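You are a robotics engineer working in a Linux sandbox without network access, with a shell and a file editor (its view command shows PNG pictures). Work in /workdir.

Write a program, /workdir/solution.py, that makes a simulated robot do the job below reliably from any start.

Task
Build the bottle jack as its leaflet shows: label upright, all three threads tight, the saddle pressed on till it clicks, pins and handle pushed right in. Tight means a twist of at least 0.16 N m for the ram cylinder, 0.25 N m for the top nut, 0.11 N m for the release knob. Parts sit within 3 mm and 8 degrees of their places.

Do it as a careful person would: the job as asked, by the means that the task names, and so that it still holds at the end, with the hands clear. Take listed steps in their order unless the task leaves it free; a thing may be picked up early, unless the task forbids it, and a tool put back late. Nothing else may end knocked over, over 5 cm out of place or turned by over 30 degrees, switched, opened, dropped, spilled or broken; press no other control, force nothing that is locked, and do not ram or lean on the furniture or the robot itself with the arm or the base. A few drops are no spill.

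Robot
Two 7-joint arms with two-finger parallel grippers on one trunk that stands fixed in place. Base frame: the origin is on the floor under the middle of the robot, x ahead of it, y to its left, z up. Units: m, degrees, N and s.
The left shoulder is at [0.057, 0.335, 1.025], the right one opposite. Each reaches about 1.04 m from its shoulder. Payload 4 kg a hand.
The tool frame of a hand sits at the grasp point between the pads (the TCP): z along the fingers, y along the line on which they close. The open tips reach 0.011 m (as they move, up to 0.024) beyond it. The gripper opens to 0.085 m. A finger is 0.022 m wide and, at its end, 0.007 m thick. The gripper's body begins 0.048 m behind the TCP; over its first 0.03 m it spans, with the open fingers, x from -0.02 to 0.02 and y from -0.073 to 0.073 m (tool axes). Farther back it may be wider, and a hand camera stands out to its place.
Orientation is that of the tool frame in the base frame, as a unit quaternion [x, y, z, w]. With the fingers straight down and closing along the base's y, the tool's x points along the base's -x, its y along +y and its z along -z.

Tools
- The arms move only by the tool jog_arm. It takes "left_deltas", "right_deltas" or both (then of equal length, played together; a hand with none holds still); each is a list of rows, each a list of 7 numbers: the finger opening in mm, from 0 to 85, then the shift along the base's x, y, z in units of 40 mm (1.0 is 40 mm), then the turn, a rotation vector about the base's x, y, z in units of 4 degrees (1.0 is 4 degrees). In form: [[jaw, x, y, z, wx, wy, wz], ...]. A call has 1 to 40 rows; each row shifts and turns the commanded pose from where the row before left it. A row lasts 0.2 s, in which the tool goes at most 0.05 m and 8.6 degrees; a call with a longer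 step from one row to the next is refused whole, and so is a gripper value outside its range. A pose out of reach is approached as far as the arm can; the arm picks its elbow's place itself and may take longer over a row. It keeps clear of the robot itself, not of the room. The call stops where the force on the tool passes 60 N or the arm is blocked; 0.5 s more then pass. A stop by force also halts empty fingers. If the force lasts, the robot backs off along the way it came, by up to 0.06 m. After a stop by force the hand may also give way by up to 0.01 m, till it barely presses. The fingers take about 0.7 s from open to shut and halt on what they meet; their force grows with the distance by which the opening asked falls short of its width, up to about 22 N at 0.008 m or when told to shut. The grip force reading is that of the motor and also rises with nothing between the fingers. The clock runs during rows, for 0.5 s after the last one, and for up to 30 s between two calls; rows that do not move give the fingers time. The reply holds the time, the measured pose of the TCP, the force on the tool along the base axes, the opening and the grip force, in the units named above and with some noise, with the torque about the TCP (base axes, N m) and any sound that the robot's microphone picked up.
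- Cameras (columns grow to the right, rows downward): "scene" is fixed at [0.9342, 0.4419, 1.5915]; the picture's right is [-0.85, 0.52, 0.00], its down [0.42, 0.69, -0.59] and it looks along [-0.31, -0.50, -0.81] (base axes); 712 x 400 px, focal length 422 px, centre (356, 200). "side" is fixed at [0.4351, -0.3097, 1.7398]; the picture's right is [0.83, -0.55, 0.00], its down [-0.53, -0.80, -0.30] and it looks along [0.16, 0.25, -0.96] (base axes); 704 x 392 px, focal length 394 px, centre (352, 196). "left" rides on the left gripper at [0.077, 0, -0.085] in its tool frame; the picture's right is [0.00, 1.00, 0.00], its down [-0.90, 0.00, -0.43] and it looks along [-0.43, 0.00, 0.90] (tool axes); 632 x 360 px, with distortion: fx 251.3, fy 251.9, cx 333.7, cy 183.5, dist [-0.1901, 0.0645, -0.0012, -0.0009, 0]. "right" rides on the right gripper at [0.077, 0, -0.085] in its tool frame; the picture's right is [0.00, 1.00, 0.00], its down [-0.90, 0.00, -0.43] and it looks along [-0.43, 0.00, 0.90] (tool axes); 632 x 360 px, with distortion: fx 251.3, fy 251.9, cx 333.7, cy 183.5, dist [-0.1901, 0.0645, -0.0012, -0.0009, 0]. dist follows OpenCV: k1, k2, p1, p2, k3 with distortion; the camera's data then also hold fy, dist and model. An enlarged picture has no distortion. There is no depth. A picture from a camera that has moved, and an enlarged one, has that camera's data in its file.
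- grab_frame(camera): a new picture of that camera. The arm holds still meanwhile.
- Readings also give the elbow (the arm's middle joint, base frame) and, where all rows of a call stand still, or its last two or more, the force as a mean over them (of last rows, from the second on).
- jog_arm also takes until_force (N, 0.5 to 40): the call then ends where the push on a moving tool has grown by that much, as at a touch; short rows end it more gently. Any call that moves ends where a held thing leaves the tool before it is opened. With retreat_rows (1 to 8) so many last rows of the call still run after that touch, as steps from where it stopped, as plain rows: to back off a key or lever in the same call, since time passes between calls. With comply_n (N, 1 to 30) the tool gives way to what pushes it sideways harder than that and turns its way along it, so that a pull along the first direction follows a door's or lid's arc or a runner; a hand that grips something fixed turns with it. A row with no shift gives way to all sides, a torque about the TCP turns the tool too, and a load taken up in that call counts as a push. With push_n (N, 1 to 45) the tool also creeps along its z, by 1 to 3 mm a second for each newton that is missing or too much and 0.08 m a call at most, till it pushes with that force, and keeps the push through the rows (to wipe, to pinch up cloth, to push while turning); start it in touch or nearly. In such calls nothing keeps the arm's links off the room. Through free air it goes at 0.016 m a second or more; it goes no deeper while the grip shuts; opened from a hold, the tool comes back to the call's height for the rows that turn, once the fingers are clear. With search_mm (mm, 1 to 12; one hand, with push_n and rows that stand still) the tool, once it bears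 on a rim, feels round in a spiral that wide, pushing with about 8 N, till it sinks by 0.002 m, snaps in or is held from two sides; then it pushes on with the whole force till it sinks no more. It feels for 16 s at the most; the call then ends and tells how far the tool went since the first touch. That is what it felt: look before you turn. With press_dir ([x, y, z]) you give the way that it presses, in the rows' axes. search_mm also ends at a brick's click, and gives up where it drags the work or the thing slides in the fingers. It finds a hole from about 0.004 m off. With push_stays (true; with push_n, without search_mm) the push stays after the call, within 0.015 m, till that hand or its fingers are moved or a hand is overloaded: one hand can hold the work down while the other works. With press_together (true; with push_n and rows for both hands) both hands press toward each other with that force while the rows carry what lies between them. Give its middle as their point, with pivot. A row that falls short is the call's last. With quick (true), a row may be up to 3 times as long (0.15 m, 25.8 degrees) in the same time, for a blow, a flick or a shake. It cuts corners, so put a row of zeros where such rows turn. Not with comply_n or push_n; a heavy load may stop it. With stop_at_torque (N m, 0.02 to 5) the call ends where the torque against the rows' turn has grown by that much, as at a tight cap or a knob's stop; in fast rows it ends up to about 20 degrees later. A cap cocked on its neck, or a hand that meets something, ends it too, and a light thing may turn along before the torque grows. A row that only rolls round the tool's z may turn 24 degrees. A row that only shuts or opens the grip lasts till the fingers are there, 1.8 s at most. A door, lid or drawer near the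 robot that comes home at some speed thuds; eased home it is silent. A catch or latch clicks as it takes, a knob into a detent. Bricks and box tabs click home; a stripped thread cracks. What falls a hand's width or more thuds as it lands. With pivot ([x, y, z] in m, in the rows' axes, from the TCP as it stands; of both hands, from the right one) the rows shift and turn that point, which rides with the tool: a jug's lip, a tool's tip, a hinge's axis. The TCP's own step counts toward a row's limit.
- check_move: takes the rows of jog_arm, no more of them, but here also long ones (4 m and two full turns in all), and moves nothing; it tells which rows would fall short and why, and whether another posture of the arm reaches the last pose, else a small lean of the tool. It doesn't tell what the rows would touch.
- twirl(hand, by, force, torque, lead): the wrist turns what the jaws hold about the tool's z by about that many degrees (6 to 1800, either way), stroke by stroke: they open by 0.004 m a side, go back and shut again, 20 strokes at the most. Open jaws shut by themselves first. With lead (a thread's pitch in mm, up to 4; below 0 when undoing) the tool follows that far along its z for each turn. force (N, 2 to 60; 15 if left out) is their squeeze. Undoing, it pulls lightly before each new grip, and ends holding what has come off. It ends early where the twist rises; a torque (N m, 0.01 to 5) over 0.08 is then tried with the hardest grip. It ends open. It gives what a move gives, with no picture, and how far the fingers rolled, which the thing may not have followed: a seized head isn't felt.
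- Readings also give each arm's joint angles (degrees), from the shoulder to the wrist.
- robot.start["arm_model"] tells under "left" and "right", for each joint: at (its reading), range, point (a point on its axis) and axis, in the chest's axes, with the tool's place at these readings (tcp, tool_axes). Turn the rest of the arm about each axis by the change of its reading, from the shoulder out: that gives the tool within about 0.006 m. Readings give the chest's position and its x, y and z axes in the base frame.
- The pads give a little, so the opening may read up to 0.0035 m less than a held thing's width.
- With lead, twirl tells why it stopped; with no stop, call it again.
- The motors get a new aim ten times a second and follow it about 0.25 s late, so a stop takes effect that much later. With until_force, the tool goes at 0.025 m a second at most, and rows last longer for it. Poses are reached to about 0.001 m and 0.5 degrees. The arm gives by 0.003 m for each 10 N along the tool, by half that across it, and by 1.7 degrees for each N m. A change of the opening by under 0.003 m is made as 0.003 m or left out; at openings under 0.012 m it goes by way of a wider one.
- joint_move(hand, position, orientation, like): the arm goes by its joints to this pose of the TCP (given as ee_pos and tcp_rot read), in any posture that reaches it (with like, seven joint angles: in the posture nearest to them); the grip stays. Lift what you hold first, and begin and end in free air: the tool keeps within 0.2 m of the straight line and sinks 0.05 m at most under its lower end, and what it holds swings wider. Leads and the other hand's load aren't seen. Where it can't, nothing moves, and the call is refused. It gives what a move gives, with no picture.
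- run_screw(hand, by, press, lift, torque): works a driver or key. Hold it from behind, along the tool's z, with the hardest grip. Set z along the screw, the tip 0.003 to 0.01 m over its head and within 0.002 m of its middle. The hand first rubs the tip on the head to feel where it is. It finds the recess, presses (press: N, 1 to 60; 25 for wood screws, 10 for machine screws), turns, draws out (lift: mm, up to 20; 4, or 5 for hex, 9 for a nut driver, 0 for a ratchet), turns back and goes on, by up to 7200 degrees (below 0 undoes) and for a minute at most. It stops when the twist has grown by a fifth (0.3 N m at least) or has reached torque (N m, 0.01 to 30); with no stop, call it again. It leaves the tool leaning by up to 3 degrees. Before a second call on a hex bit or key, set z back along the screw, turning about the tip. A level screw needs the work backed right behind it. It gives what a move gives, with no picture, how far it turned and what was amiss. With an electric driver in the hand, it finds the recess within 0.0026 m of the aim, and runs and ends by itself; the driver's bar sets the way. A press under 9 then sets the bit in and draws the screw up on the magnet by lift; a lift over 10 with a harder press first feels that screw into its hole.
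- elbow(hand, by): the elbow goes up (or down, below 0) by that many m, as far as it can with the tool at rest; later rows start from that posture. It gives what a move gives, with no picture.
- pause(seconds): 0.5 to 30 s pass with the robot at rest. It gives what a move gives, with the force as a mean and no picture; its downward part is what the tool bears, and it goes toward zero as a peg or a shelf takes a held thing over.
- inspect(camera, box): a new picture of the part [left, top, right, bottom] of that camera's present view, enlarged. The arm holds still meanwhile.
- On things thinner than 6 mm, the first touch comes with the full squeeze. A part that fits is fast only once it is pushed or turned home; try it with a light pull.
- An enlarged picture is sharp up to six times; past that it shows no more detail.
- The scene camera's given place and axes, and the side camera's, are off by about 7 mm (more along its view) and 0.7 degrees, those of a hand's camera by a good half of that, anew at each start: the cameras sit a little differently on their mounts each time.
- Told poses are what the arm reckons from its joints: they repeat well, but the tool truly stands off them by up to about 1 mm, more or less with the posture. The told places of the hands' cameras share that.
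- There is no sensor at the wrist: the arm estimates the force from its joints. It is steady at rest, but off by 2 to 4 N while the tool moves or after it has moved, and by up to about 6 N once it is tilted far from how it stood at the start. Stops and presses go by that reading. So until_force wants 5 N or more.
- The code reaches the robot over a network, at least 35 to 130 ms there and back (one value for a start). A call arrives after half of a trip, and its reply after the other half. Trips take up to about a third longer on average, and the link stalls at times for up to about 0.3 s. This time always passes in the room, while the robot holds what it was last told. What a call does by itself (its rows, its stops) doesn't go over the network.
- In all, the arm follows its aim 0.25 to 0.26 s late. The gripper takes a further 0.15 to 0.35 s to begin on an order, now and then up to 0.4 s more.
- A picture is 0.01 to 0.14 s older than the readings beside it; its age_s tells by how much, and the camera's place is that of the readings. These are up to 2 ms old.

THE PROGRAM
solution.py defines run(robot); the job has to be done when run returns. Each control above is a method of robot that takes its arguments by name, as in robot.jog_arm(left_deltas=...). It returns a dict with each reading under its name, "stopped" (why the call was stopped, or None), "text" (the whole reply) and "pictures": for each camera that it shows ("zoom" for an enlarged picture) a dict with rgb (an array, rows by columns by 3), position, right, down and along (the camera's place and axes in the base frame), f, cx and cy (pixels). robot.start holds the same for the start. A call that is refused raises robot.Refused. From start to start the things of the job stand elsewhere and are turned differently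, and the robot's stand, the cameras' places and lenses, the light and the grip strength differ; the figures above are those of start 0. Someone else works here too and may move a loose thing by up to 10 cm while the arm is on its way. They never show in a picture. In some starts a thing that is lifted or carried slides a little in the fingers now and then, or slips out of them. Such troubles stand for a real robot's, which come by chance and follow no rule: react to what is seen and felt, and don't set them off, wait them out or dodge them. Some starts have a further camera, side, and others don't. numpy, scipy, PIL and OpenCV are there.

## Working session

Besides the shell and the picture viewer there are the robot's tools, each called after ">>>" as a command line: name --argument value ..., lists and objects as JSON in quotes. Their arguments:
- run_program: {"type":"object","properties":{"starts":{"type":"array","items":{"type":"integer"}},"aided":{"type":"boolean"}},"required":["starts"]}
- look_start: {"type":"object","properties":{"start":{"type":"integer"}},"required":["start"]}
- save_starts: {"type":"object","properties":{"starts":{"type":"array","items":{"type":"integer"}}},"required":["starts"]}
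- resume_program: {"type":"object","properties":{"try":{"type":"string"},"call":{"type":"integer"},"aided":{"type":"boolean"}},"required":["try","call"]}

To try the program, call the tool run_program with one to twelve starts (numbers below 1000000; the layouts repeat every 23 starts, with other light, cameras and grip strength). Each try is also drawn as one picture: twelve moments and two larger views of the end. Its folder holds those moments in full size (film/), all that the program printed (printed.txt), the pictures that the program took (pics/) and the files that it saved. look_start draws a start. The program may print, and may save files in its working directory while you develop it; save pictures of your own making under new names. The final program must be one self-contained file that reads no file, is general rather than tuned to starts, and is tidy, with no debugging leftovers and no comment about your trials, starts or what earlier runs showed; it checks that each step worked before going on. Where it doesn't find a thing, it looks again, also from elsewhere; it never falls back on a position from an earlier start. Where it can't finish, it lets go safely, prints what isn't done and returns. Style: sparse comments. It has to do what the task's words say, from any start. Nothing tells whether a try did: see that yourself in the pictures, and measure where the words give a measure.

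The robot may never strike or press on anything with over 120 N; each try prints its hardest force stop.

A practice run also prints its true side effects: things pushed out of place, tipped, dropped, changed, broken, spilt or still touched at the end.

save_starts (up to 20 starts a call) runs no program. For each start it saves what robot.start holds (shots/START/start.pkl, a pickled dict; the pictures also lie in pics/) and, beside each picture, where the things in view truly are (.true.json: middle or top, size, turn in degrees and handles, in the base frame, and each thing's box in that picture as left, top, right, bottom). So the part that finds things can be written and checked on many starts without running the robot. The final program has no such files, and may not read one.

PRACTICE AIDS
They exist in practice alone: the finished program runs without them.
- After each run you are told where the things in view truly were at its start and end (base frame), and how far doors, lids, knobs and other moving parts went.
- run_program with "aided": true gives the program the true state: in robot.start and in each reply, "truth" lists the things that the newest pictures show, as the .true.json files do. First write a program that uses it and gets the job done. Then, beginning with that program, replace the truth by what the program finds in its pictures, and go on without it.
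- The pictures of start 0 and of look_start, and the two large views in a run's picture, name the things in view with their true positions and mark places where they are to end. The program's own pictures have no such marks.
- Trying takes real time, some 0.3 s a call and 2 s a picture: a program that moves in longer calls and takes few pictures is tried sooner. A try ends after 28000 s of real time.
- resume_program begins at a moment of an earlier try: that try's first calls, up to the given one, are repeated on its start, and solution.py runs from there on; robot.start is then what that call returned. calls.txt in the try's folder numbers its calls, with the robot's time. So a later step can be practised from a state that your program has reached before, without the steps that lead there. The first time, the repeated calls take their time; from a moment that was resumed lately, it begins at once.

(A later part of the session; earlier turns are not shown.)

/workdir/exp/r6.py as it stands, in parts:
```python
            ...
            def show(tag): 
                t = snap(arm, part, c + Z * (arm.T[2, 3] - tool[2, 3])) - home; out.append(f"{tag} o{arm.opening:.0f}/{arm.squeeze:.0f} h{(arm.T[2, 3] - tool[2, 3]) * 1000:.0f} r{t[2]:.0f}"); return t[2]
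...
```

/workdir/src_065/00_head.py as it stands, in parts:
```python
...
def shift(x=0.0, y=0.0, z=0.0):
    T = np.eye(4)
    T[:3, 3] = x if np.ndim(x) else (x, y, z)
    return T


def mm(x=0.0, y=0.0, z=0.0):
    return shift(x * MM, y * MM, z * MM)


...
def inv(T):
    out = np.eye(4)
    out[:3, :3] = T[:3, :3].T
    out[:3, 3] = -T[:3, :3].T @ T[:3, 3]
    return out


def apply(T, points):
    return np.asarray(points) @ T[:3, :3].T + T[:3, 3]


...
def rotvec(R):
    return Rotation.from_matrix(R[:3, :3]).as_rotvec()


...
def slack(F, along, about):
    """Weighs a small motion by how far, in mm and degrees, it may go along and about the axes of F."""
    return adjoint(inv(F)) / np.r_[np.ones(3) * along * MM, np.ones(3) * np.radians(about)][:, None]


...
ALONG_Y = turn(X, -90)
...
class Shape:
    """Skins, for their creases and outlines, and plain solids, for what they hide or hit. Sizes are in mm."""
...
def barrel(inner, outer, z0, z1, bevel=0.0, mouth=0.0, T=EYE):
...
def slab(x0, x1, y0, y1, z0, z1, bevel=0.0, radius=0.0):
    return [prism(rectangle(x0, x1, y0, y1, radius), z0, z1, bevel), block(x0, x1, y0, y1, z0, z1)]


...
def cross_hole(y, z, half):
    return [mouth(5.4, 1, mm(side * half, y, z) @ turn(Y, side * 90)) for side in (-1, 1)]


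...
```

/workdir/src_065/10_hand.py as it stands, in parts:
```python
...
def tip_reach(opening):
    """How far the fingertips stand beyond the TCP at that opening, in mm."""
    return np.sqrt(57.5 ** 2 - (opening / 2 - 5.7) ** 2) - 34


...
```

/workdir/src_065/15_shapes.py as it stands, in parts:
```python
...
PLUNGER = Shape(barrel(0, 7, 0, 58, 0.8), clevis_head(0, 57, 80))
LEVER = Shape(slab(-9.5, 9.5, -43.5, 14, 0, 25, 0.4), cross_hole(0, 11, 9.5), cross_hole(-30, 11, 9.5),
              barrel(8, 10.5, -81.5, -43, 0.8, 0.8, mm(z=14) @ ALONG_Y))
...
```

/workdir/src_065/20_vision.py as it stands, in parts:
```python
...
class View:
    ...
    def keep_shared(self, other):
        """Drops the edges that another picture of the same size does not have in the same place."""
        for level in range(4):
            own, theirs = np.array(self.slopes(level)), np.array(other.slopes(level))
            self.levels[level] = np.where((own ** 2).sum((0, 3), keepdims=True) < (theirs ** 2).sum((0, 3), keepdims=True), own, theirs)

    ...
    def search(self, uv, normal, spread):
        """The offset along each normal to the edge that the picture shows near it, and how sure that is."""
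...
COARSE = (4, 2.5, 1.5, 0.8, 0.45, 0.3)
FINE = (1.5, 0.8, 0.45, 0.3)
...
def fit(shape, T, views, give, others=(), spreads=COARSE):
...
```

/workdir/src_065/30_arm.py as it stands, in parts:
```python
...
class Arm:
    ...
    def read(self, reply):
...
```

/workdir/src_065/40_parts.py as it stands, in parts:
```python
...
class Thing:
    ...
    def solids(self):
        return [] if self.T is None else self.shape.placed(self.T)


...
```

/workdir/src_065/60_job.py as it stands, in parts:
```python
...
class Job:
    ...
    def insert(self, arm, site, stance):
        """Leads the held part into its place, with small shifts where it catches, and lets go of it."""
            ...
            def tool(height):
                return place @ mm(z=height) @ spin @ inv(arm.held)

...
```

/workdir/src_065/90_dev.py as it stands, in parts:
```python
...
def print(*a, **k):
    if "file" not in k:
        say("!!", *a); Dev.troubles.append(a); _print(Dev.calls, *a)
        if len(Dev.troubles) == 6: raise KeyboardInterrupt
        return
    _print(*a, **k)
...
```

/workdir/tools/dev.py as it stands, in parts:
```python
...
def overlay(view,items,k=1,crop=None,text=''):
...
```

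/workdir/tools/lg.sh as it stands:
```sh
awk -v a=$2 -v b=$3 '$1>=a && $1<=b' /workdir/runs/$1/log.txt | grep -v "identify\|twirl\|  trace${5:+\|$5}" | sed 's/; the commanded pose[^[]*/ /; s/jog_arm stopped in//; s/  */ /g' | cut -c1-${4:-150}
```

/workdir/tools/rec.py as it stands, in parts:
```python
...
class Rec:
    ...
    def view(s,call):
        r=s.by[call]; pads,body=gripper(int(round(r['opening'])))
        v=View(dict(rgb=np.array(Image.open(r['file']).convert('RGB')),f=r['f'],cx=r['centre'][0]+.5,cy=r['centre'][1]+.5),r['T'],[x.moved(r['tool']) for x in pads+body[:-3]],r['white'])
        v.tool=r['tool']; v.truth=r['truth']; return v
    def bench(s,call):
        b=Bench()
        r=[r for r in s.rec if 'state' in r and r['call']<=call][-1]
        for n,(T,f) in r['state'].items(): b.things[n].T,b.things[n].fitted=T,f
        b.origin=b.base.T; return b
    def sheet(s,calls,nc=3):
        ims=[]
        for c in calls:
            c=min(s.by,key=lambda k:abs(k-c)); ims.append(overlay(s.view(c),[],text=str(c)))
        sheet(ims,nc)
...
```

View /tmp/m.png

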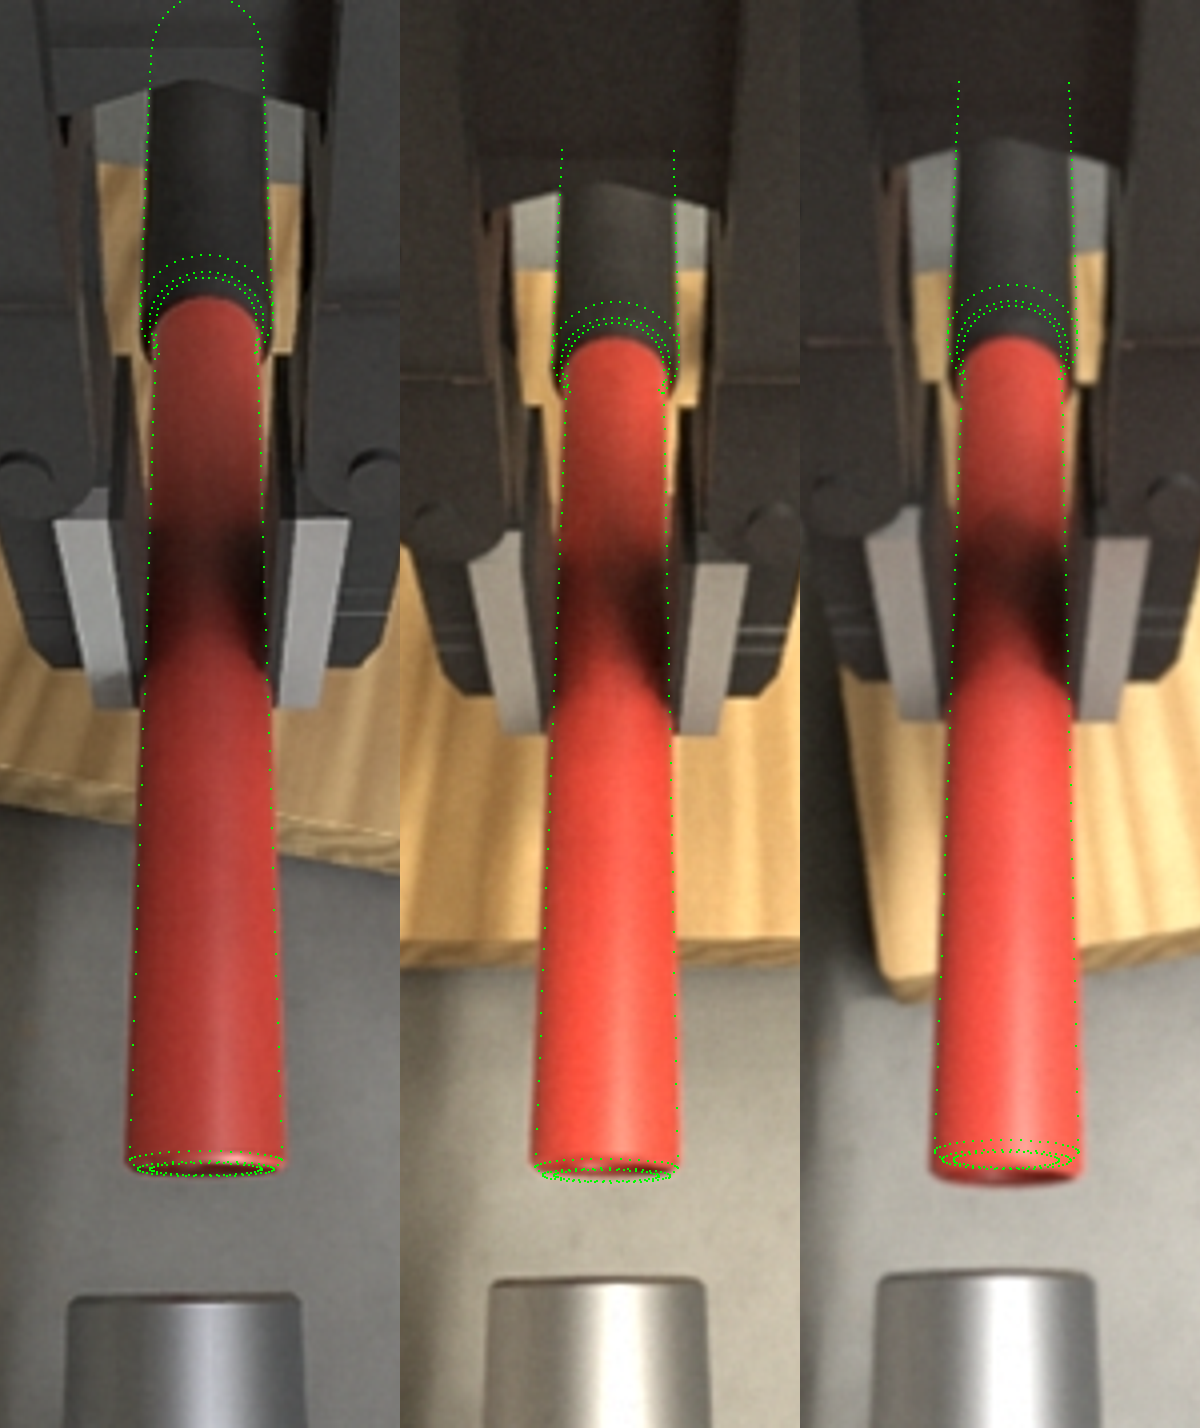

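```bash
cd /workdir && export OMP_NUM_THREADS=1 OPENBLAS_NUM_THREADS=1 && cat > /tmp/a.py <<'E'
import sys; sys.path.insert(0,'tools')
from rec import *
data=[]
for run in ['065_start13','065_start9','065_start2','065_start7','065_start22','065_start3']:
    R=Rec(run)
    L=[r for r in R.rec if r['kind']=='load' and r['name']=='handle'][0]
    v=R.view(L['call']); v.keep_shared(R.view(L['call']-2)); T=v.tool@L['held']
    S=[r for r in R.rec if r['kind']=='spot' and r['name']=='handle'][0]
    v2=R.view(S['call']+1); b=R.bench(S['call'])
    data.append((v,T,v2,b.things['handle'].T,b.solids(b.things['handle'])))
for g in (112,114,115,116,118,120):
  for r,ch in ((7.5,1.5),(7.5,1),(7.5,2),(7.7,1.5)):
    H=Shape(barrel(5.5, r, 0, g+1, 0.8), barrel(0, 10, g, 190, ch))
    out=[];o2=[]
    for v,T,v2,T2,oth in data:
        pinch=v.tool@mm(z=tip_reach(15)-7)
        f=fit(H,T,[v],slack(pinch,(2,0.3,0.4),(0.4,4,0.4)),(),FINE)
        d=inv(v.tool)@f.T@inv(T)@v.tool
        out.append((f.score,np.degrees(rotvec(d))[1],(f.T-T)[2,3]*1000))
        f=fit(H,T2,[v2],slack(shift(apply(T2,H.centre)),(4,4,.25),(.3,.3,5)),oth,COARSE); o2.append(f.score)
    out=np.array(out); print(g,r,ch,out.mean(0).round(2),'swing',out[:,1].round(1),'tipz',out[:,2].round(1),'spot',np.mean(o2).round(3))
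E
python3 /tmp/a.py
```

```text
112 7.5 1.5 [0.45 2.45 2.99] swing [2.1 2.7 3.8 1.4 2.2 2.5] tipz [2.5 3.3 4.5 1.9 2.7 3. ] spot 0.623
112 7.5 1 [0.43 2.39 2.94] swing [2.3 2.7 3.4 1.4 2.2 2.3] tipz [2.8 3.3 4.  1.9 2.8 2.9] spot 0.609
112 7.5 2 [0.43 2.31 2.87] swing [2.4 2.8 3.4 1.3 2.2 1.7] tipz [3.  3.4 4.  1.7 2.8 2.3] spot 0.631
112 7.7 1.5 [0.49 0.9  1.11] swing [0.6 1.2 1.7 0.6 1.1 0.2] tipz [0.9 1.4 1.9 0.8 1.3 0.4] spot 0.654
114 7.5 1.5 [0.42 2.03 2.62] swing [2.3 2.  2.9 1.3 1.9 1.7] tipz [2.9 2.5 3.6 1.8 2.6 2.3] spot 0.555
114 7.5 1 [0.47 2.48 3.  ] swing [2.3 2.8 3.5 1.5 2.3 2.4] tipz [2.8 3.4 4.  1.9 2.8 3. ] spot 0.63
114 7.5 2 [0.42 1.96 2.58] swing [2.4 1.8 2.8 1.4 1.8 1.6] tipz [3.2 2.3 3.4 1.9 2.5 2.2] spot 0.535
114 7.7 1.5 [0.52 0.36 0.57] swing [ 0.6 -0.1  0.8  0.   0.5  0.3] tipz [0.8 0.1 1.  0.2 0.8 0.6] spot 0.604
115 7.5 1.5 [0.44 2.09 2.66] swing [2.4 1.8 3.1 1.4 1.9 1.9] tipz [3.1 2.3 3.7 1.8 2.6 2.5] spot 0.62
115 7.5 1 [0.47 2.35 2.88] swing [2.3 2.5 3.3 1.4 2.2 2.3] tipz [2.9 3.1 3.9 1.8 2.8 2.9] spot 0.647
115 7.5 2 [0.45 2.07 2.68] swing [2.4 2.  3.  1.4 1.9 1.8] tipz [3.1 2.5 3.6 1.9 2.6 2.4] spot 0.602
115 7.7 1.5 [0.59 0.5  0.7 ] swing [0.7 0.3 1.1 0.2 0.5 0.2] tipz [0.9 0.5 1.3 0.3 0.7 0.4] spot 0.67
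116 7.5 1.5 [0.48 2.1  2.64] swing [2.2 2.  2.9 1.3 2.1 2.1] tipz [2.8 2.5 3.4 1.8 2.7 2.7] spot 0.689
116 7.5 1 [0.49 2.26 2.78] swing [2.3 2.3 3.1 1.4 2.1 2.3] tipz [2.8 2.9 3.7 1.8 2.7 2.8] spot 0.678
116 7.5 2 [0.47 2.08 2.65] swing [2.2 1.8 2.9 1.4 2.  2.1] tipz [2.8 2.4 3.5 1.9 2.7 2.7] spot 0.696
116 7.7 1.5 [0.65 0.8  0.98] swing [0.8 0.8 1.5 0.4 0.7 0.5] tipz [1.  0.9 1.7 0.5 1.  0.7] spot 0.711
118 7.5 1.5 [0.58 2.37 2.85] swing [1.8 2.7 3.4 1.5 2.3 2.5] tipz [2.1 3.2 4.  1.9 2.8 3.1] spot 0.58
118 7.5 1 [0.55 2.36 2.86] swing [2.  2.7 3.4 1.5 2.2 2.4] tipz [2.4 3.2 3.9 1.9 2.8 2.9] spot 0.58
118 7.5 2 [0.58 2.33 2.83] swing [1.7 2.6 3.3 1.5 2.2 2.6] tipz [2.  3.2 3.9 1.9 2.8 3.2] spot 0.593
118 7.7 1.5 [0.64 1.45 1.57] swing [1.4 1.6 2.3 0.8 1.4 1.2] tipz [1.5 1.8 2.4 0.8 1.6 1.3] spot 0.586
120 7.5 1.5 [0.58 2.99 3.46] swing [1.9 3.5 4.2 2.  3.3 3.1] tipz [2.1 4.1 4.8 2.3 3.9 3.6] spot 0.576
120 7.5 1 [0.55 2.98 3.47] swing [1.8 3.4 4.1 1.9 3.5 3.2] tipz [2.  4.  4.7 2.2 4.1 3.8] spot 0.559
120 7.5 2 [0.61 3.25 3.79] swing [3.5 3.5 4.2 2.  3.3 3. ] tipz [4.2 4.1 4.8 2.4 3.9 3.5] spot 0.577
120 7.7 1.5 [0.53 1.9  2.  ] swing [1.  2.  3.1 0.9 2.  2.3] tipz [1.  2.2 3.3 0.9 2.2 2.5] spot 0.605
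```

```bash
cd /workdir && export OMP_NUM_THREADS=1 OPENBLAS_NUM_THREADS=1 && python3 - <<'E'
s=open('/tmp/a.py').read()
s=s.replace("for g in (112,114,115,116,118,120):","for g in (116,116.5,117):").replace("((7.5,1.5),(7.5,1),(7.5,2),(7.7,1.5))","((7.7,2),(7.8,1.5),(7.8,2),(7.8,2.5),(7.9,2),(8,2))")
open('/tmp/a.py','w').write(s)
E
python3 /tmp/a.py
```

```text
116 7.7 2 [0.66 0.74 0.93] swing [0.8 0.7 1.4 0.3 0.7 0.5] tipz [1.  0.9 1.6 0.5 1.  0.7] spot 0.729
116 7.8 1.5 [0.69 0.26 0.24] swing [ 0.2  0.1  1.  -0.   0.3  0.1] tipz [ 0.1  0.   1.  -0.   0.3  0. ] spot 0.709
116 7.8 2 [0.7  0.21 0.21] swing [ 0.2  0.   0.9 -0.1  0.2 -0. ] tipz [ 0.2 -0.   0.9 -0.1  0.3 -0. ] spot 0.733
116 7.8 2.5 [0.69 0.14 0.14] swing [ 0.1 -0.1  0.8 -0.1  0.1 -0.1] tipz [ 0.1 -0.1  0.8 -0.1  0.2 -0.1] spot 0.734
116 7.9 2 [ 0.65 -0.5  -0.73] swing [-0.5 -1.3  0.4 -0.5 -0.7 -0.5] tipz [-0.7 -1.6  0.2 -0.7 -0.9 -0.7] spot 0.724
116 8 2 [ 0.57 -1.18 -1.6 ] swing [-1.  -1.7 -0.6 -1.1 -1.3 -1.4] tipz [-1.4 -2.1 -1.1 -1.5 -1.7 -1.8] spot 0.704
116.5 7.7 2 [0.68 0.92 1.11] swing [1.  0.9 1.6 0.5 0.9 0.7] tipz [1.2 1.1 1.8 0.6 1.1 0.8] spot 0.697
116.5 7.8 1.5 [0.68 0.42 0.39] swing [0.4 0.2 1.2 0.1 0.4 0.3] tipz [0.3 0.2 1.2 0.1 0.4 0.3] spot 0.67
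116.5 7.8 2 [0.7  0.39 0.37] swing [0.4 0.2 1.2 0.1 0.3 0.2] tipz [0.3 0.1 1.1 0.1 0.4 0.2] spot 0.693
116.5 7.8 2.5 [0.69 0.3  0.3 ] swing [0.3 0.1 1.  0.  0.3 0.1] tipz [0.3 0.1 1.  0.  0.3 0.1] spot 0.713
116.5 7.9 2 [ 0.62 -0.34 -0.58] swing [-0.4 -0.9  0.5 -0.4 -0.6 -0.3] tipz [-0.7 -1.2  0.3 -0.5 -0.8 -0.5] spot 0.684
116.5 8 2 [ 0.54 -0.95 -1.36] swing [-0.8 -1.3 -0.4 -1.1 -1.  -1.1] tipz [-1.2 -1.8 -0.8 -1.5 -1.3 -1.5] spot 0.666
117 7.7 2 [0.68 1.15 1.34] swing [1.6 1.1 1.8 0.5 1.  0.8] tipz [1.8 1.3 2.  0.7 1.2 1. ] spot 0.662
117 7.8 1.5 [0.65 0.52 0.46] swing [0.5 0.1 1.4 0.2 0.4 0.5] tipz [ 0.4 -0.   1.4  0.2  0.4  0.4] spot 0.622
117 7.8 2 [0.68 0.55 0.52] swing [0.5 0.4 1.3 0.2 0.5 0.4] tipz [0.5 0.3 1.3 0.2 0.5 0.4] spot 0.651
117 7.8 2.5 [0.67 0.44 0.41] swing [0.4 0.2 1.2 0.1 0.4 0.3] tipz [0.4 0.1 1.2 0.1 0.4 0.3] spot 0.683
117 7.9 2 [ 0.59 -0.16 -0.41] swing [-0.2 -0.6  0.6 -0.3 -0.3 -0.2] tipz [-0.5 -0.9  0.4 -0.5 -0.6 -0.4] spot 0.631
117 8 2 [ 0.52 -0.73 -1.12] swing [-0.6 -1.  -0.1 -1.  -0.7 -0.9] tipz [-1.  -1.4 -0.5 -1.4 -1.1 -1.3] spot 0.61
```

```bash
cd /workdir && export OMP_NUM_THREADS=1 OPENBLAS_NUM_THREADS=1 && cat > /tmp/a.py <<'E'
import sys; sys.path.insert(0,'tools')
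from rec import *
for run in ['065_start13','065_start9','065_start2','065_start7','065_start22','065_start3','062_start10','057_start1','057_start20']:
    R=Rec(run)
    L=[r for r in R.rec if r['kind']=='load' and r['name']=='handle'][0]
    v=R.view(L['call']+2); b=R.bench(L['call']+1); lv=b.things['lever']
    t=[t for t in v.truth if 'lever' in t['name']][0]
    last=[r for r in R.shots if any('handle' in t['name'] for t in r['truth'])][-1]
    h=[t for t in last['truth'] if 'handle' in t['name']][0]; l2=[t for t in last['truth'] if 'lever' in t['name']]
    d=inv(b.base.T@lv.goal)@lv.T
    print(run,'model',show(d),'true',t['centre'],t['foot_top_z'],t['tilt'],'| end',h['centre'],h['foot_top_z'],h['tilt'],l2 and (l2[0]['foot_top_z'],l2[0]['tilt']))
E
python3 /tmp/a.py; sh tools/lg.sh 065_start3 760 900 170 "squeeze\|  base" | tail -42
```

```text
065_start13 model [ 0.18 -0.52  1.15] rv [0.04 0.18 0.02] true [0.6, -0.144, 0.826] [0.813, 0.839] 0 | end [0.597, -0.298, 0.828] [0.817, 0.839] 2 ([0.814, 0.839], 0)
065_start9 model [ 0.18 -0.73  0.54] rv [ 0.06  0.22 -0.16] true [0.675, -0.109, 0.826] [0.814, 0.839] 0 | end [0.686, -0.214, 0.819] [0.797, 0.841] 36 ([0.812, 0.841], 2)
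065_start2 model [-0.42 -0.43  1.49] rv [ 0.01 -0.93  0.16] true [0.599, -0.044, 0.826] [0.814, 0.839] 0 | end [0.599, -0.149, 0.819] [0.8, 0.837] 5 ([0.812, 0.841], 3)
065_start7 model [-0.12 -0.65  1.09] rv [ 0.09 -0.08 -0.07] true [0.701, -0.175, 0.826] [0.814, 0.839] 0 | end [0.707, -0.28, 0.819] [0.8, 0.837] 5 ([0.812, 0.841], 2)
065_start22 model [-0.01 -0.55  0.26] rv [-0.01 -0.37  0.21] true [0.677, -0.109, 0.826] [0.814, 0.839] 0 | end [0.69, -0.213, 0.819] [0.8, 0.837] 5 ([0.812, 0.841], 3)
065_start3 model [-0.13 -0.93 -0.34] rv [-0.32 -0.67  0.09] true [0.595, -0.046, 0.826] [0.814, 0.839] 0 | end [0.586, -0.151, 0.819] [0.8, 0.837] 5 ([0.812, 0.841], 2)
062_start10 model [-0.58 -0.58  0.73] rv [ 0.    0.34 -0.1 ] true [0.675, -0.102, 0.826] [0.814, 0.839] 0 | end [0.679, -0.207, 0.819] [0.801, 0.837] 5 ([0.812, 0.841], 2)
057_start1 model [-0.05 -0.42  0.85] rv [0.06 0.09 0.34] true [0.6, -0.145, 0.826] [0.814, 0.839] 0 | end [0.6, -0.25, 0.819] [0.801, 0.838] 6 ([0.812, 0.841], 2)
057_start20 model [-0.04 -0.79  0.02] rv [ 0.05 -0.27  0.03] true [0.683, -0.117, 0.826] [0.814, 0.839] 0 | end [0.692, -0.222, 0.819] [0.8, 0.837] 5 ([0.812, 0.841], 2)
 765 1592 load handle True s0.42/0.55x14 slid [ 1.3 -0. 0.8] [0. 3.1 0.1] e[-0.8 0.7 -1. ] y-93 t2
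 767 1592 place s0.72/0.72x1 [ 0.6 -0.9 -0. ] [-0.3 1.1 0.6]
 768 1596 row 13 (right hand): touch [] [[-1.0, -1.8, -1.8]]
 774 1601 load handle True s0.53/0.54x14 slid [-0. -0.1 0. ] [0. 0.1 0. ] e[-0.3 -0.1 -1.2] y-93 t2
 776 1601 place s0.66/0.66x1 [ 0.5 -0.9 0.1] [-0.6 1. 0.6]
 777 1605 row 13 (right hand): touch [] [[-0.4, -1.8, -0.4]]
 783 1610 load handle True s0.54/0.55x14 slid [ 0. 0. -0.1] [-0. -0.1 -0. ] e[-0.6 0.5 -0.8] y-93 t3
 785 1610 place s0.79/0.79x1 [0.6 0.4 1. ] [-1.7 1. 0.6]
 786 1615 row 18 (right hand): touch [] [[-0.7, 0.3, -0.9]]
 792 1622 load handle True s0.53/0.54x14 slid [0.1 0. 0. ] [-0. 0. -0.] e[ 0. 0.7 -0.7] y-94 t2
 794 1622 place s0.6/0.6x1 [-0.1 -1. -0.2] [-0.1 0.3 0.7]
 795 1626 row 12 (right hand): touch [] [[-2.6, -2.6, -2.6]]
 801 1632 load handle True s0.53/0.54x14 slid [-0. -0. 0.] [0. 0.1 0. ] e[ 0. 0.1 -1.3] y-94 t2
 803 1632 place s0.64/0.64x1 [-0.1 -0.5 0.3] [-0.7 0.4 0.7]
 804 1635 row 12 (right hand): touch [] [[-2.7, -2.8, -1.6]]
 810 1640 load handle True s0.55/0.56x14 slid [ 0.1 0. -0. ] [ 0. -0.1 0. ] e[-1.1 -0.2 -1.4] y-94 t2
 812 1640 place s0.68/0.68x1 [ 0.4 -0.5 0.4] [-0.9 1. 0.7]
 813 1646 row 20 (right hand): touch [] [[0.3, 0.6, -1.2]]
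 819 1652 load handle True s0.5/0.57x14 slid [ 0.1 -0. 0.3] [-0. 0.5 0.1] e[-0.7 0.7 -1.5] y-94 t1
 821 1652 place s0.68/0.68x1 [-0.6 -0.9 -0.2] [-0.1 -0.3 0.7]
 822 1656 row 13 (right hand): touch [] [[-1.0, -2.2, -0.7]]
 828 1661 load handle True s0.53/0.56x14 slid [-0.1 0. 0.3] [-0. 0.7 -0. ] e[ 0.1 0.4 -1.4] y-93 t1
 830 1661 place s0.69/0.69x1 [-0.5 -0.5 0.2] [-0.6 -0.2 0.7]
 831 1667 let go at [-0.8 3.5 0.3] F [-0.5 -2.2 -0.4]
 833 1670 finish
 835 1670 height handle None s0.32/0.32x2 e[ 1.1 1.3 12.4] y-94 t5
 835 1670 !! handle: the handle is not on the jack
 883 1701 survey 42s missing ['handle']
```

```bash
cd /workdir && sh tools/lg.sh 065_start6 540 700 170 "squeeze\|  base" | tail -60; ls runs/065_start6/ | head -80 | tr '\n' ' '
```

```text
 545 1264 jog_arm ['heard: snap'] [[-3.4, 1.4, 23.8]]
 546 1266 bear 48 [inf] 6 click [-0.3 0.2 -1.2][-3 1 20] [-0.1 0.4 -1.1][-1 0 -1]
 548 1269 press saddle 48 0.3
 550 1269 height saddle 0.8 s0.82/0.82x2 e[-0.6 0.3 0.9] y-107 t0
 550 1269 INSTALL plunger
 550 1269 PLAN plunger to goal right tilt 15/15 w12 cost 1.1 0s
 560 1293 spot plunger s0.61/0.61x10 moved [ 0.9 -0.2 0. ] e[-0.5 0.7 -0.3] y-91 t0
 570 1306 load plunger True s0.54/0.63x14 slid [ 1. -0.1 -1.5] [ 0.2 -1.1 -0.3] e[ 0.2 -0.3 1.3] y-85 t0
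 572 1306 place s0.72/0.72x1 [ 0. -0.3 -0. ] [0. 0. 0.]
 573 1312 let go at [ 0. -1. 1.] F [ 0.3 -3.8 0.5]
 575 1315 finish
 577 1315 height plunger -0.9 s0.55/0.55x3 e[ 0. 0.8 -1. ] y-86 t0
 577 1315 INSTALL lever
 577 1315 PLAN lever to goal right tilt 15/15 w19 cost 1.0 0s
 582 1321 spot lever s0.51/0.51x10 moved [ 0.7 -1.1 0. ] e[-0.2 0.6 -0.4] y-91 t0
 592 1334 load lever True s0.42/0.64x14 slid [ 1.1 0.1 -1.8] [ 0.3 0.3 -0.4] e[ 0.3 -1.2 2. ] y-86 t0
 594 1334 place s0.79/0.79x1 [-0.1 0.3 0. ] [0. 0. 0.]
 595 1339 row 15 (right hand): touch [] [[-0.5, -1.2, 2.8]]
 600 1343 load lever True s0.68/0.68x1 slid [-0. -0. -0.1] [ 0.1 0.3 -0.1] e[-0.2 -1.4 1.8] y-85 t0
 602 1343 place s0.8/0.8x1 [-0.1 0.2 0. ] [0. 0. 0.]
 603 1348 row 15 (right hand): touch [] [[-0.3, -0.7, -0.3]]
 608 1352 load lever True s0.66/0.66x1 slid [ 0. -0. -0.1] [ 0.1 0.3 -0.1] e[ 0.4 -1.3 1. ] y-85 t1
 610 1352 place s0.8/0.8x1 [-0.1 0.2 0. ] [0. 0. 0.]
 611 1356 row 12 (right hand): touch [] [[-2.7, -1.1, 1.8]]
 616 1360 load lever True s0.68/0.68x1 slid [ 0. 0. -0.] [0.1 0. 0. ] e[-0. -1.3 1.9] y-85 t1
 618 1360 place s0.77/0.77x1 [-0.1 0.4 0. ] [0. 0. 0.]
 619 1364 row 14 (right hand): touch [] [[-1.9, -1.7, 0.9]]
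 624 1368 load lever True s0.67/0.67x1 slid [-0. -0. -0.] [ 0.1 0. -0. ] e[-0.1 -2. 1.9] y-85 t0
 626 1368 place s0.8/0.8x1 [-0.1 0.2 0. ] [0. 0. 0.]
 627 1372 row 14 (right hand): touch [] [[-0.6, 0.3, 0.1]]
 633 1378 load lever True s0.65/0.65x1 slid [-0.6 -0. -0.6] [ 0. 3.1 -0. ] e[-0.1 -2.1 1.6] y-85 t4
 635 1378 place s0.81/0.81x1 [-0.1 0.3 0. ] [0. 0. 0.]
 636 1382 row 12 (right hand): touch [] [[-2.3, -1.0, 0.8]]
 641 1386 load lever True s0.66/0.66x1 slid [ 0.1 -0. -0.1] [0.1 0.4 0. ] e[ 0.8 -1.7 1.1] y-85 t4
 643 1386 place s0.77/0.77x1 [-0.1 0.5 0. ] [0. 0. 0.]
 644 1390 row 14 (right hand): touch [] [[-0.6, -2.8, 0.7]]
 649 1394 load lever True s0.65/0.65x1 slid [-0. 0. -0.] [ 0. 0. -0.] e[ 0.1 -1.9 1.7] y-85 t4
 651 1394 place s0.81/0.81x1 [-0.1 0.1 0. ] [0. 0. 0.]
 652 1398 row 14 (right hand): touch [] [[-1.7, -1.9, 1.9]]
 657 1402 load lever True s0.65/0.65x2 slid [-0. 0. -0.1] [0.1 0.1 0. ] e[-0.3 -1. 1.9] y-85 t4
 659 1402 place s0.79/0.79x1 [-0.3 0.3 0. ] [0. 0. 0.]
 660 1406 row 14 (right hand): touch [] [[-0.6, -0.7, 1.3]]
 665 1411 load lever True s0.65/0.65x14 slid [ 0. 0. -0.1] [ 0.1 0.2 -0. ] e[ 0.3 -2.1 1.8] y-85 t4
 667 1411 place s0.81/0.81x1 [0. 0.2 0. ] [0. 0. 0.]
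 668 1415 row 12 (right hand): touch [] [[-1.0, -0.7, 2.0]]
 669 1417 !! lever: the lever does not go in
 680 1434 load lever True s0.62/0.62x14 slid [ 0. -0.1 -0. ] [-0.1 0.1 0.1] e[-0.9 -0.1 1. ] y-46 t90
 681 1437 let go at [-158.9 6.6 -59. ] F [-2.6 -2.2 6.5]
calls.txt film film.png log.txt pics printed.txt rec.pkl solution.py state_115.pkl state_14.pkl state_181.pkl state_202.pkl state_220.pkl state_258.pkl state_286.pkl state_304.pkl state_322.pkl state_387.pkl state_413.pkl state_415.pkl state_438.pkl state_457.pkl state_481.pkl state_496.pkl state_524.pkl state_550.pkl state_575.pkl state_577.pkl state_683.pkl state_718.pkl state_744.pkl state_777.pkl state_804.pkl state_833.pkl state_84.pkl state_855.pkl state_889.pkl state_916.pkl state_949.pkl 
```

```bash
cd /workdir && sh tools/lg.sh 065_start6 681 1100 170 "squeeze\|  base" | tail -70
```

```text
 681 1437 let go at [-158.9 6.6 -59. ] F [-2.6 -2.2 6.5]
 718 1478 survey 12s missing []
 718 1478 PLAN lever to goal right tilt 45/45 w19 cost 1.8 0s
 731 1513 spot lever s0.59/0.6x10 moved [-0.2 -0.3 -0. ] e[ 0.1 -0. -0.3] y-1 t90
 735 1521 !! lever: there is no clear way for the right arm
 741 1529 load lever True s0.57/0.57x14 slid [ 2.2 -0.1 0.4] [-0. 0.3 0. ] e[0.8 0.6 1.5] y-8 t89
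 742 1532 let go at [-158.7 6.8 -59.1] F [-0.1 -1. 6.5]
 777 1569 survey 10s missing []
 777 1569 PLAN lever to goal right tilt 44/45 w19 cost 1.8 0s
 791 1606 spot lever s0.63/0.63x10 moved [-0.4 -0.4 -0. ] e[-0.5 0.4 -0.2] y0 t90
 795 1613 !! lever: there is no clear way for the right arm
 801 1620 load lever True s0.6/0.6x14 slid [ 1.7 -0.1 0.2] [-0. 0.7 -0. ] e[ 0.7 -0.1 1.3] y164 t90
 802 1624 let go at [-158.7 6.7 -59.4] F [-2. -1.5 4.9]
 833 1647 survey 10s missing []
 833 1647 PLAN lever to goal right tilt 45/45 w19 cost 1.8 0s
 842 1668 spot lever s0.55/0.56x10 moved [-1. -0.5 -0. ] e[-0.4 0.2 -0.3] y0 t90
 846 1676 !! lever: there is no clear way for the right arm
 852 1683 load lever True s0.56/0.56x14 slid [ 2.2 -0.1 0.3] [-0.1 0.4 -0. ] e[0.9 0.1 1.1] y8 t89
 853 1687 let go at [-158.5 6.5 -59.1] F [-2.9 -2.9 5.1]
 889 1724 survey 10s missing []
 889 1724 PLAN lever to goal right tilt 44/45 w19 cost 1.8 0s
 903 1761 spot lever s0.57/0.58x10 moved [-0.1 -0.6 -0. ] e[-0.1 -0.3 -0.3] y0 t90
 907 1768 !! lever: there is no clear way for the right arm
 913 1776 load lever True s0.55/0.57x14 slid [ 2. -0.1 0.3] [-0. 0.4 0. ] e[ 0.6 -0.1 0.8] y4 t89
 914 1779 let go at [-159. 6.7 -59.3] F [ 0.5 -0.8 2.2]
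 949 1814 survey 11s missing []
 949 1814 PLAN lever to goal right tilt 45/45 w19 cost 1.8 0s
 962 1851 spot lever s0.6/0.6x10 moved [-0.4 -0.2 -0. ] e[-0.1 0.1 -0.3] y0 t90
 966 1858 !! lever: there is no clear way for the right arm
```

```bash
cd /workdir && export OMP_NUM_THREADS=1 OPENBLAS_NUM_THREADS=1 && cat > /tmp/a.py <<'E'
import sys; sys.path.insert(0,'tools')
from rec import *
R=Rec('065_start6'); ims=[]
Ls=[r for r in R.rec if r['kind']=='load' and r['name']=='lever']
L=Ls[0]; v=R.view(L['call']); T=v.tool@L['held']; print(show(L['held']),show(Ls[1]['held']))
ims+=[overlay(v,[],text='raw'),overlay(v,[(LEVER,T)],text='prior'),overlay(v,[(LEVER,v.tool@Ls[1]['held'])],text='fit')]
v=R.view(L['call']+2); b=R.bench(L['call']+2)
ims+=[overlay(v,[],text='raw'),overlay(v,[(LEVER,v.tool@Ls[1]['held']),(PLUNGER,b.things['plunger'].T)],text='fit')]
v=R.view(582); ims+=[overlay(v,[(LEVER,R.bench(582).things['lever'].T)])]
sheet(ims,3)
E
python3 /tmp/a.py; for r in runs/06[2-5]* runs/05[6-9]*; do if grep -q "load lever" $r/log.txt 2>/dev/null; then echo "== $r $(grep -c 'load lever' $r/log.txt) $(grep "PLAN lever" $r/log.txt | head -1 | cut -c22-) $(grep "load lever" $r/log.txt | head -1 | cut -c28-130)"; fi; done
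```

```text
[-18.88   0.    34.8 ] rv [ 119.27 -119.27  -15.7 ] [-17.71   0.22  33.08] rv [ 118.92 -119.61  -16.3 ]
== runs/062_start10 3  to goal right tilt 0/0 w19 cost 0.6 0s e s0.47/0.66x14 slid [ 1.1  0.  -1.3] [-0.   0.4 -0.5] e[ 0.6 -1.   0.7] y-88 t0
== runs/065_start12 2  to goal right tilt 0/0 w19 cost 0.6 0s e s0.59/0.68x2 slid [ 1.5  0.1 -1.3] [-0.  -0.1 -0. ] e[ 0.4 -0.   0.9] y-89 t0
== runs/065_start13 1  to goal right tilt 0/0 w19 cost 0.6 0s e s0.58/0.69x2 slid [ 1.2  0.2 -1.1] [ 0.1  0.6 -0.1] e[-0.2  0.8  1.2] y-90 t0
== runs/065_start2 1  to goal right tilt 0/0 w19 cost 0.6 0s e s0.47/0.58x14 slid [ 0.9 -0.  -1.2] [-0.   0.1 -0.3] e[-0.1 -0.4  0.8] y-91 t0
== runs/065_start22 1  to goal right tilt 0/0 w19 cost 0.6 0s e s0.62/0.66x2 slid [-0.2 -0.  -0.1] [-0.   0.  -0.1] e[-0.2  0.3  0.1] y-83 t0
== runs/065_start3 4  to goal left tilt 0/0 w19 cost 1.1 0s e s0.59/0.68x2 slid [0.8 0.1 0.5] [ 0.2 -2.6 -0.3] e[0.1 0.1 0.4] y-94 t3
== runs/065_start6 15  to goal right tilt 15/15 w19 cost 1.0 0s e s0.42/0.64x14 slid [ 1.1  0.1 -1.8] [ 0.3  0.3 -0.4] e[ 0.3 -1.2  2. ] y-86 t0
== runs/065_start7 2  to goal right tilt 0/0 w19 cost 0.6 0s e s0.49/0.69x2 slid [ 0.6  0.1 -1.4] [ 0.1  0.3 -0.4] e[-0.3 -0.4  1.4] y-88 t0
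== runs/065_start9 1  to goal right tilt 0/0 w19 cost 0.6 0s e s0.51/0.63x14 slid [ 1.   0.1 -1.4] [-0.   0.1 -0.3] e[ 0.6 -0.8  1.6] y-83 t1
== runs/057_start1 1  to goal right tilt 0/0 w19 cost 0.6 0s e s0.49/0.62x14 slid [ 0.6  0.  -0.9] [ 0.1  0.  -0.2] e[ 0.2 -0.7  1. ] y-90 t0
== runs/057_start14 3  to goal right tilt 0/0 w19 cost 0.6 0s e s0.61/0.66x2 slid [ 0.2  0.2 -0.1] [ 0.1  0.  -0.2] e[0.2 0.4 0.9] y-90 t0
== runs/057_start20 2  to goal right tilt 0/0 w19 cost 0.6 0s e s0.62/0.66x2 slid [ 0.2  0.2 -0.1] [ 0.1  0.1 -0.2] e[-0.5 -0.2  0.6] y-86 t0
```

View /tmp/m.png

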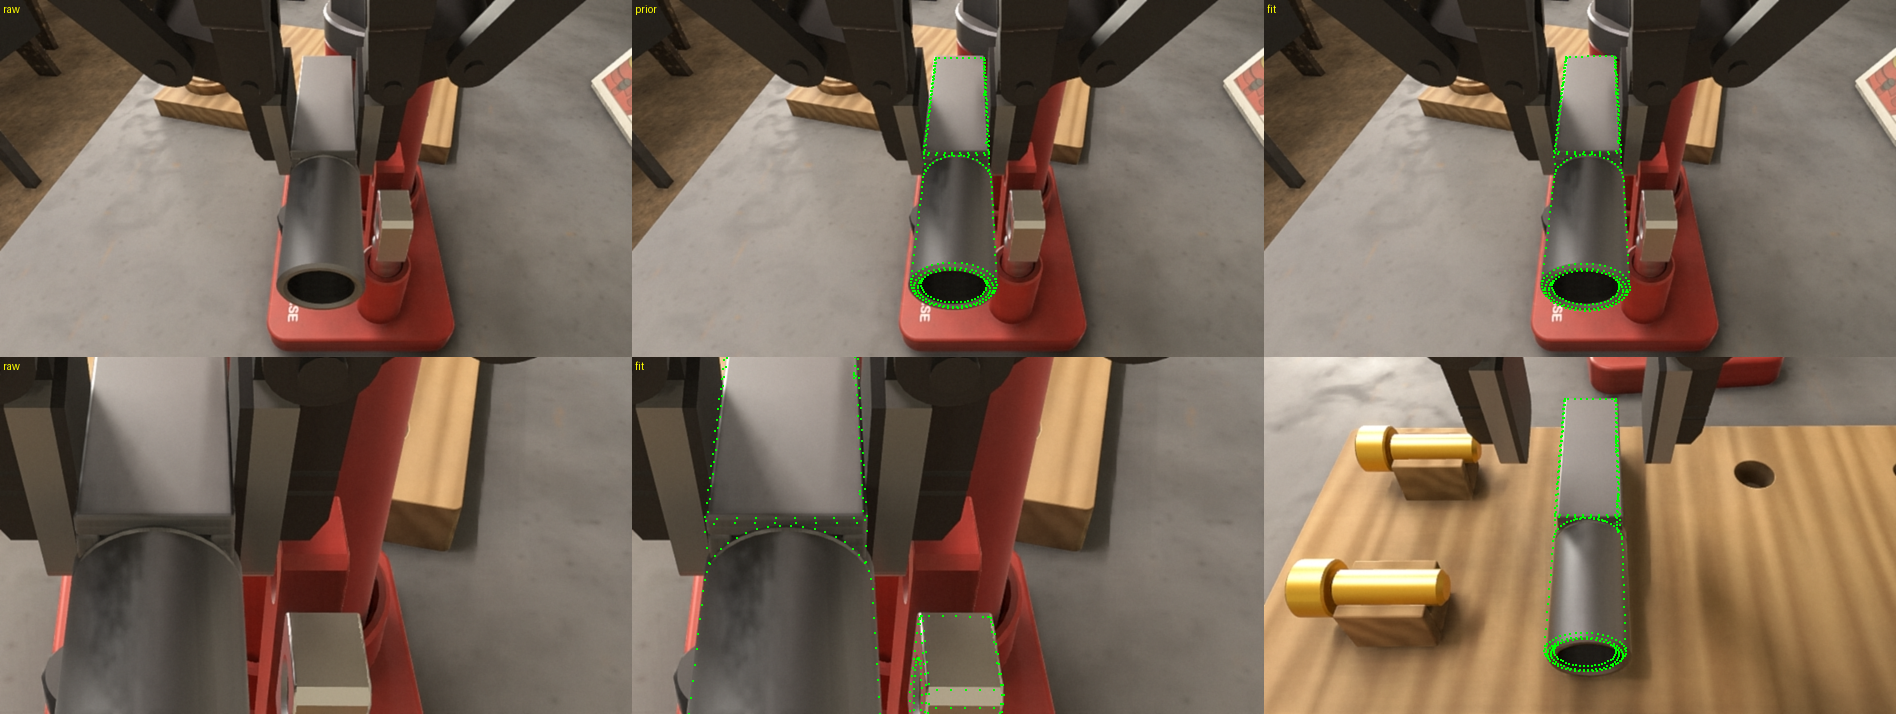

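```bash
cd /workdir && cat > tools/bias.py <<'E'
import re,glob,sys,numpy as np,collections
np.set_printoptions(precision=1,suppress=True,linewidth=200)
D=collections.defaultdict(list); N=collections.defaultdict(list)
for f in sorted(sum((glob.glob(f'runs/{p}*/log.txt') for p in sys.argv[1:]),[])):
    fresh=False; goal=False; n=0; name=None
    for l in open(f):
        m=re.search(r'PLAN (.*?) to (goal|stop)',l)
        if m:
            if name and n: N[name].append(n)
            fresh=True; goal=m[2]=='goal'; name=m[1]; n=0
        if '  place ' in l: n+=1
        m=re.search(r'load (.*?) True s([\d.]+)/([\d.]+)x\d+ slid \[(.*?)\] \[(.*?)\](?: e\[(.*?)\])?',l)
        if m and fresh and goal:
            fresh=False; D[m[1]].append([float(m[2])*100,float(m[3])*100]+[float(x) for k in (4,5,6) for x in (m[k] or 'nan nan nan').split()])
    if name and n: N[name].append(n)
for k,v in D.items():
    v=np.array(v); print(f'{k:13s}',len(v),'med',np.nanmedian(v,0),'\n                 mad',np.nanmedian(abs(v-np.nanmedian(v,0)),0)*1.5,'tries',dict(sorted(collections.Counter(N[k]).items())))
E
python3 tools/bias.py 057 062 064 065
```

```text
release knob  31 med [59.  62.  -0.1  0.   0.   0.   0.   0.  -0.1 -0.1 -0.1] 
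                 mad [6.  6.  0.2 0.  0.  0.  0.2 0.  0.6 0.6 0.5] tries {1: 26, 8: 1}
O-ring        28 med [71.  71.   0.3 -0.1 -0.1  0.2 -0.4  0.8 -0.1  0.3  0.1] 
                 mad [5.2 5.2 0.4 0.3 0.3 0.4 0.4 0.8 0.7 0.8 0.3] tries {1: 28}
ram cylinder  29 med [57.  59.  -0.2  0.   0.1  0.   0.4  0.  -0.1  0.3  0.2] 
                 mad [12.  12.   0.3  0.2  0.2  0.2  0.8  0.2  0.5  0.6  0.4] tries {1: 22, 2: 1, 3: 2}
oil tank      19 med [60.  64.  -0.2  0.   0.  -0.1  0.   0.   0.  -0.1 -0.3] 
                 mad [7.5 3.  0.6 0.2 0.2 0.2 0.3 0.  0.6 0.5 0.3] tries {1: 16, 4: 1, 10: 2}
ram           17 med [56.  58.   0.   0.2 -0.1 -0.1  0.2  0.   0.2  0.   0.1] 
                 mad [7.5 6.  0.3 0.2 0.2 0.3 0.3 0.  0.7 0.6 0.3] tries {1: 13, 3: 3, 8: 1}
top nut       17 med [53.  56.   0.2  0.   0.   0.   0.1  0.   0.1  0.   0. ] 
                 mad [7.5 3.  0.3 0.  0.2 0.2 0.2 0.  0.8 0.3 0.6] tries {1: 16, 3: 1}
wiper ring    17 med [66.  66.   0.   0.   0.   0.  -0.3  0.1  0.1  0.3  0.1] 
                 mad [7.5 7.5 0.3 0.2 0.3 0.9 0.6 0.8 0.8 0.3 0.5] tries {1: 17}
saddle        16 med [73.  73.  -0.1  0.   0.   0.  -0.3  0.   0.1  0.1 -0.1] 
                 mad [7.5 7.5 0.2 0.  0.  0.  0.2 0.  0.8 0.4 0.4] tries {1: 14, 4: 1, 10: 1}
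plunger       13 med [63.  65.  -0.1  0.1  0.  -0.2  0.   0.   0.   0.1 -0.1] 
                 mad [4.5 3.  0.3 0.2 0.  0.1 0.3 0.  0.3 0.6 0.3] tries {1: 13}
lever         16 med [56.5 65.   1.1  0.1 -0.5  0.   0.2 -0.2  0.2 -0.1  0.9] 
                 mad [7.5 4.5 0.7 0.1 1.2 0.1 0.3 0.2 0.5 0.5 0.4] tries {1: 5, 2: 3, 3: 2, 4: 1, 10: 1}
post pin      11 med [74.  74.  -0.2  0.1  0.   0.   0.   0.1 -0.5  0.1 -0.3] 
                 mad [3.  3.  0.3 0.2 0.  0.  0.  0.2 0.1 0.5 0.3] tries {1: 11}
plunger pin   10 med [71.5 72.  -0.1  0.1  0.   0.   0.   0.1 -0.2 -0.1  0.1] 
                 mad [3.  2.2 0.3 0.2 0.  0.  0.2 0.3 0.4 0.4 0.7] tries {1: 10}
handle        11 med [52.  60.   0.7  0.   1.2  0.   2.3  0.   0.   0.6 -1.7] 
                 mad [6.  4.5 0.3 0.  0.2 0.  1.2 0.  0.2 0.3 0.9] tries {1: 5, 3: 2, 8: 2, 10: 2}
```

```bash
cd /workdir && export OMP_NUM_THREADS=1 OPENBLAS_NUM_THREADS=1 && cat > /tmp/a.py <<'E'
import sys; sys.path.insert(0,'tools')
from rec import *
data=[]
for run in ['065_start13','065_start9','065_start2','065_start7','065_start22','065_start6','065_start12','062_start10','057_start1','057_start14']:
    R=Rec(run)
    L=[r for r in R.rec if r['kind']=='load' and r['name']=='lever'][0]
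    v=R.view(L['call']); v.keep_shared(R.view(L['call']-2)); T=v.tool@L['held']
    S=[r for r in R.rec if r['kind']=='spot' and r['name']=='lever'][0]
    v2=R.view(S['call']+1); b=R.bench(S['call'])
    data.append((v,T,v2,b.things['lever'].T,b.solids(b.things['lever'])))
def build(w=9.5,h=25,y0=-43.5,y1=14,r=10.5,ri=8,ye=-81.5,zs=14,c=0.8,m=0.8,bev=0.4):
    return Shape(slab(-w, w, y0, y1, 0, h, bev), cross_hole(0, 11, w), cross_hole(-30, 11, w), barrel(ri, r, ye, y0+.5, c, m, mm(z=zs) @ ALONG_Y))
def ev(P):
    H=build(**P); out=[]
    for v,T,v2,T2,oth in data:
        f2=fit(H,T2,[v2],slack(shift(apply(T2,H.centre)),(4,4,.1),(.2,.2,5)),oth,(2.5,*FINE))
        pinch=v.tool@mm(z=tip_reach(19)-7)
        f=fit(H,T,[v],slack(pinch,(2,0.4,0.2),(0.4,.5,0.6)),(),FINE)
        g=fit(H,T,[v],slack(pinch,(4,0.4,4),(0.6,8,1)),(),FINE)
        out.append((f2.score,f.score,g.score,*(apply(inv(v.tool)@(g.T),H.centre)-apply(inv(v.tool)@T,H.centre))*1000,np.degrees(rotvec(inv(v.tool)@g.T@inv(T)@v.tool))[1]))
    return np.mean(out,0)
P=dict(w=9.5,h=25,y0=-43.5,y1=14,r=10.5,ri=8,ye=-81.5,zs=14,c=0.8,m=0.8,bev=0.4)
best=ev(P); print(best)
for rnd in range(2):
  for k,st in (('w',.2),('ye',.5),('r',.2),('ri',.25),('y0',.5),('y1',.5),('h',.3),('zs',.3),('m',.3),('c',.3),('bev',.2)):
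    for s in (1,-1):
        ok=False
        while True:
            Q={**P,k:round(P[k]+s*st,2)}
            if k in('m','c','bev') and Q[k]<0.15: break
            e=ev(Q)
            if e[:2].sum()>best[:2].sum()+0.003: P,best,ok=Q,e,True
            else: break
        if ok: break
    print(k,P[k],best,flush=True)
print(P)
E
time python3 /tmp/a.py
```

```text
[ 0.485  0.518  0.65   0.876  0.07  -1.244  0.241]
w 9.5 [ 0.485  0.518  0.65   0.876  0.07  -1.244  0.241]
ye -81.0 [ 0.471  0.544  0.641  1.409  0.063 -1.751  0.463]
r 10.9 [ 0.503  0.562  0.654  1.062  0.047 -0.938 -0.441]
ri 8.75 [ 0.504  0.58   0.636  1.033  0.046 -0.886 -0.543]
y0 -43.5 [ 0.504  0.58   0.636  1.033  0.046 -0.886 -0.543]
y1 14 [ 0.504  0.58   0.636  1.033  0.046 -0.886 -0.543]
h 25 [ 0.504  0.58   0.636  1.033  0.046 -0.886 -0.543]
zs 14 [ 0.504  0.58   0.636  1.033  0.046 -0.886 -0.543]
m 1.1 [ 0.511  0.591  0.633  0.859  0.043 -0.804 -0.355]
c 0.8 [ 0.511  0.591  0.633  0.859  0.043 -0.804 -0.355]
bev 0.2 [ 0.528  0.603  0.619  0.809  0.053 -0.725 -0.109]
w 9.5 [ 0.528  0.603  0.619  0.809  0.053 -0.725 -0.109]
ye -81.0 [ 0.528  0.603  0.619  0.809  0.053 -0.725 -0.109]
r 10.9 [ 0.528  0.603  0.619  0.809  0.053 -0.725 -0.109]
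ri 8.75 [ 0.528  0.603  0.619  0.809  0.053 -0.725 -0.109]
y0 -43.5 [ 0.528  0.603  0.619  0.809  0.053 -0.725 -0.109]
y1 14 [ 0.528  0.603  0.619  0.809  0.053 -0.725 -0.109]
h 25 [ 0.528  0.603  0.619  0.809  0.053 -0.725 -0.109]
zs 14 [ 0.528  0.603  0.619  0.809  0.053 -0.725 -0.109]
m 1.1 [ 0.528  0.603  0.619  0.809  0.053 -0.725 -0.109]
c 0.8 [ 0.528  0.603  0.619  0.809  0.053 -0.725 -0.109]
bev 0.2 [ 0.528  0.603  0.619  0.809  0.053 -0.725 -0.109]
{'w': 9.5, 'h': 25, 'y0': -43.5, 'y1': 14, 'r': 10.9, 'ri': 8.75, 'ye': -81.0, 'zs': 14, 'c': 0.8, 'm': 1.1, 'bev': 0.2}
real	0m32.565s
user	0m32.185s
sys	0m0.176s
```

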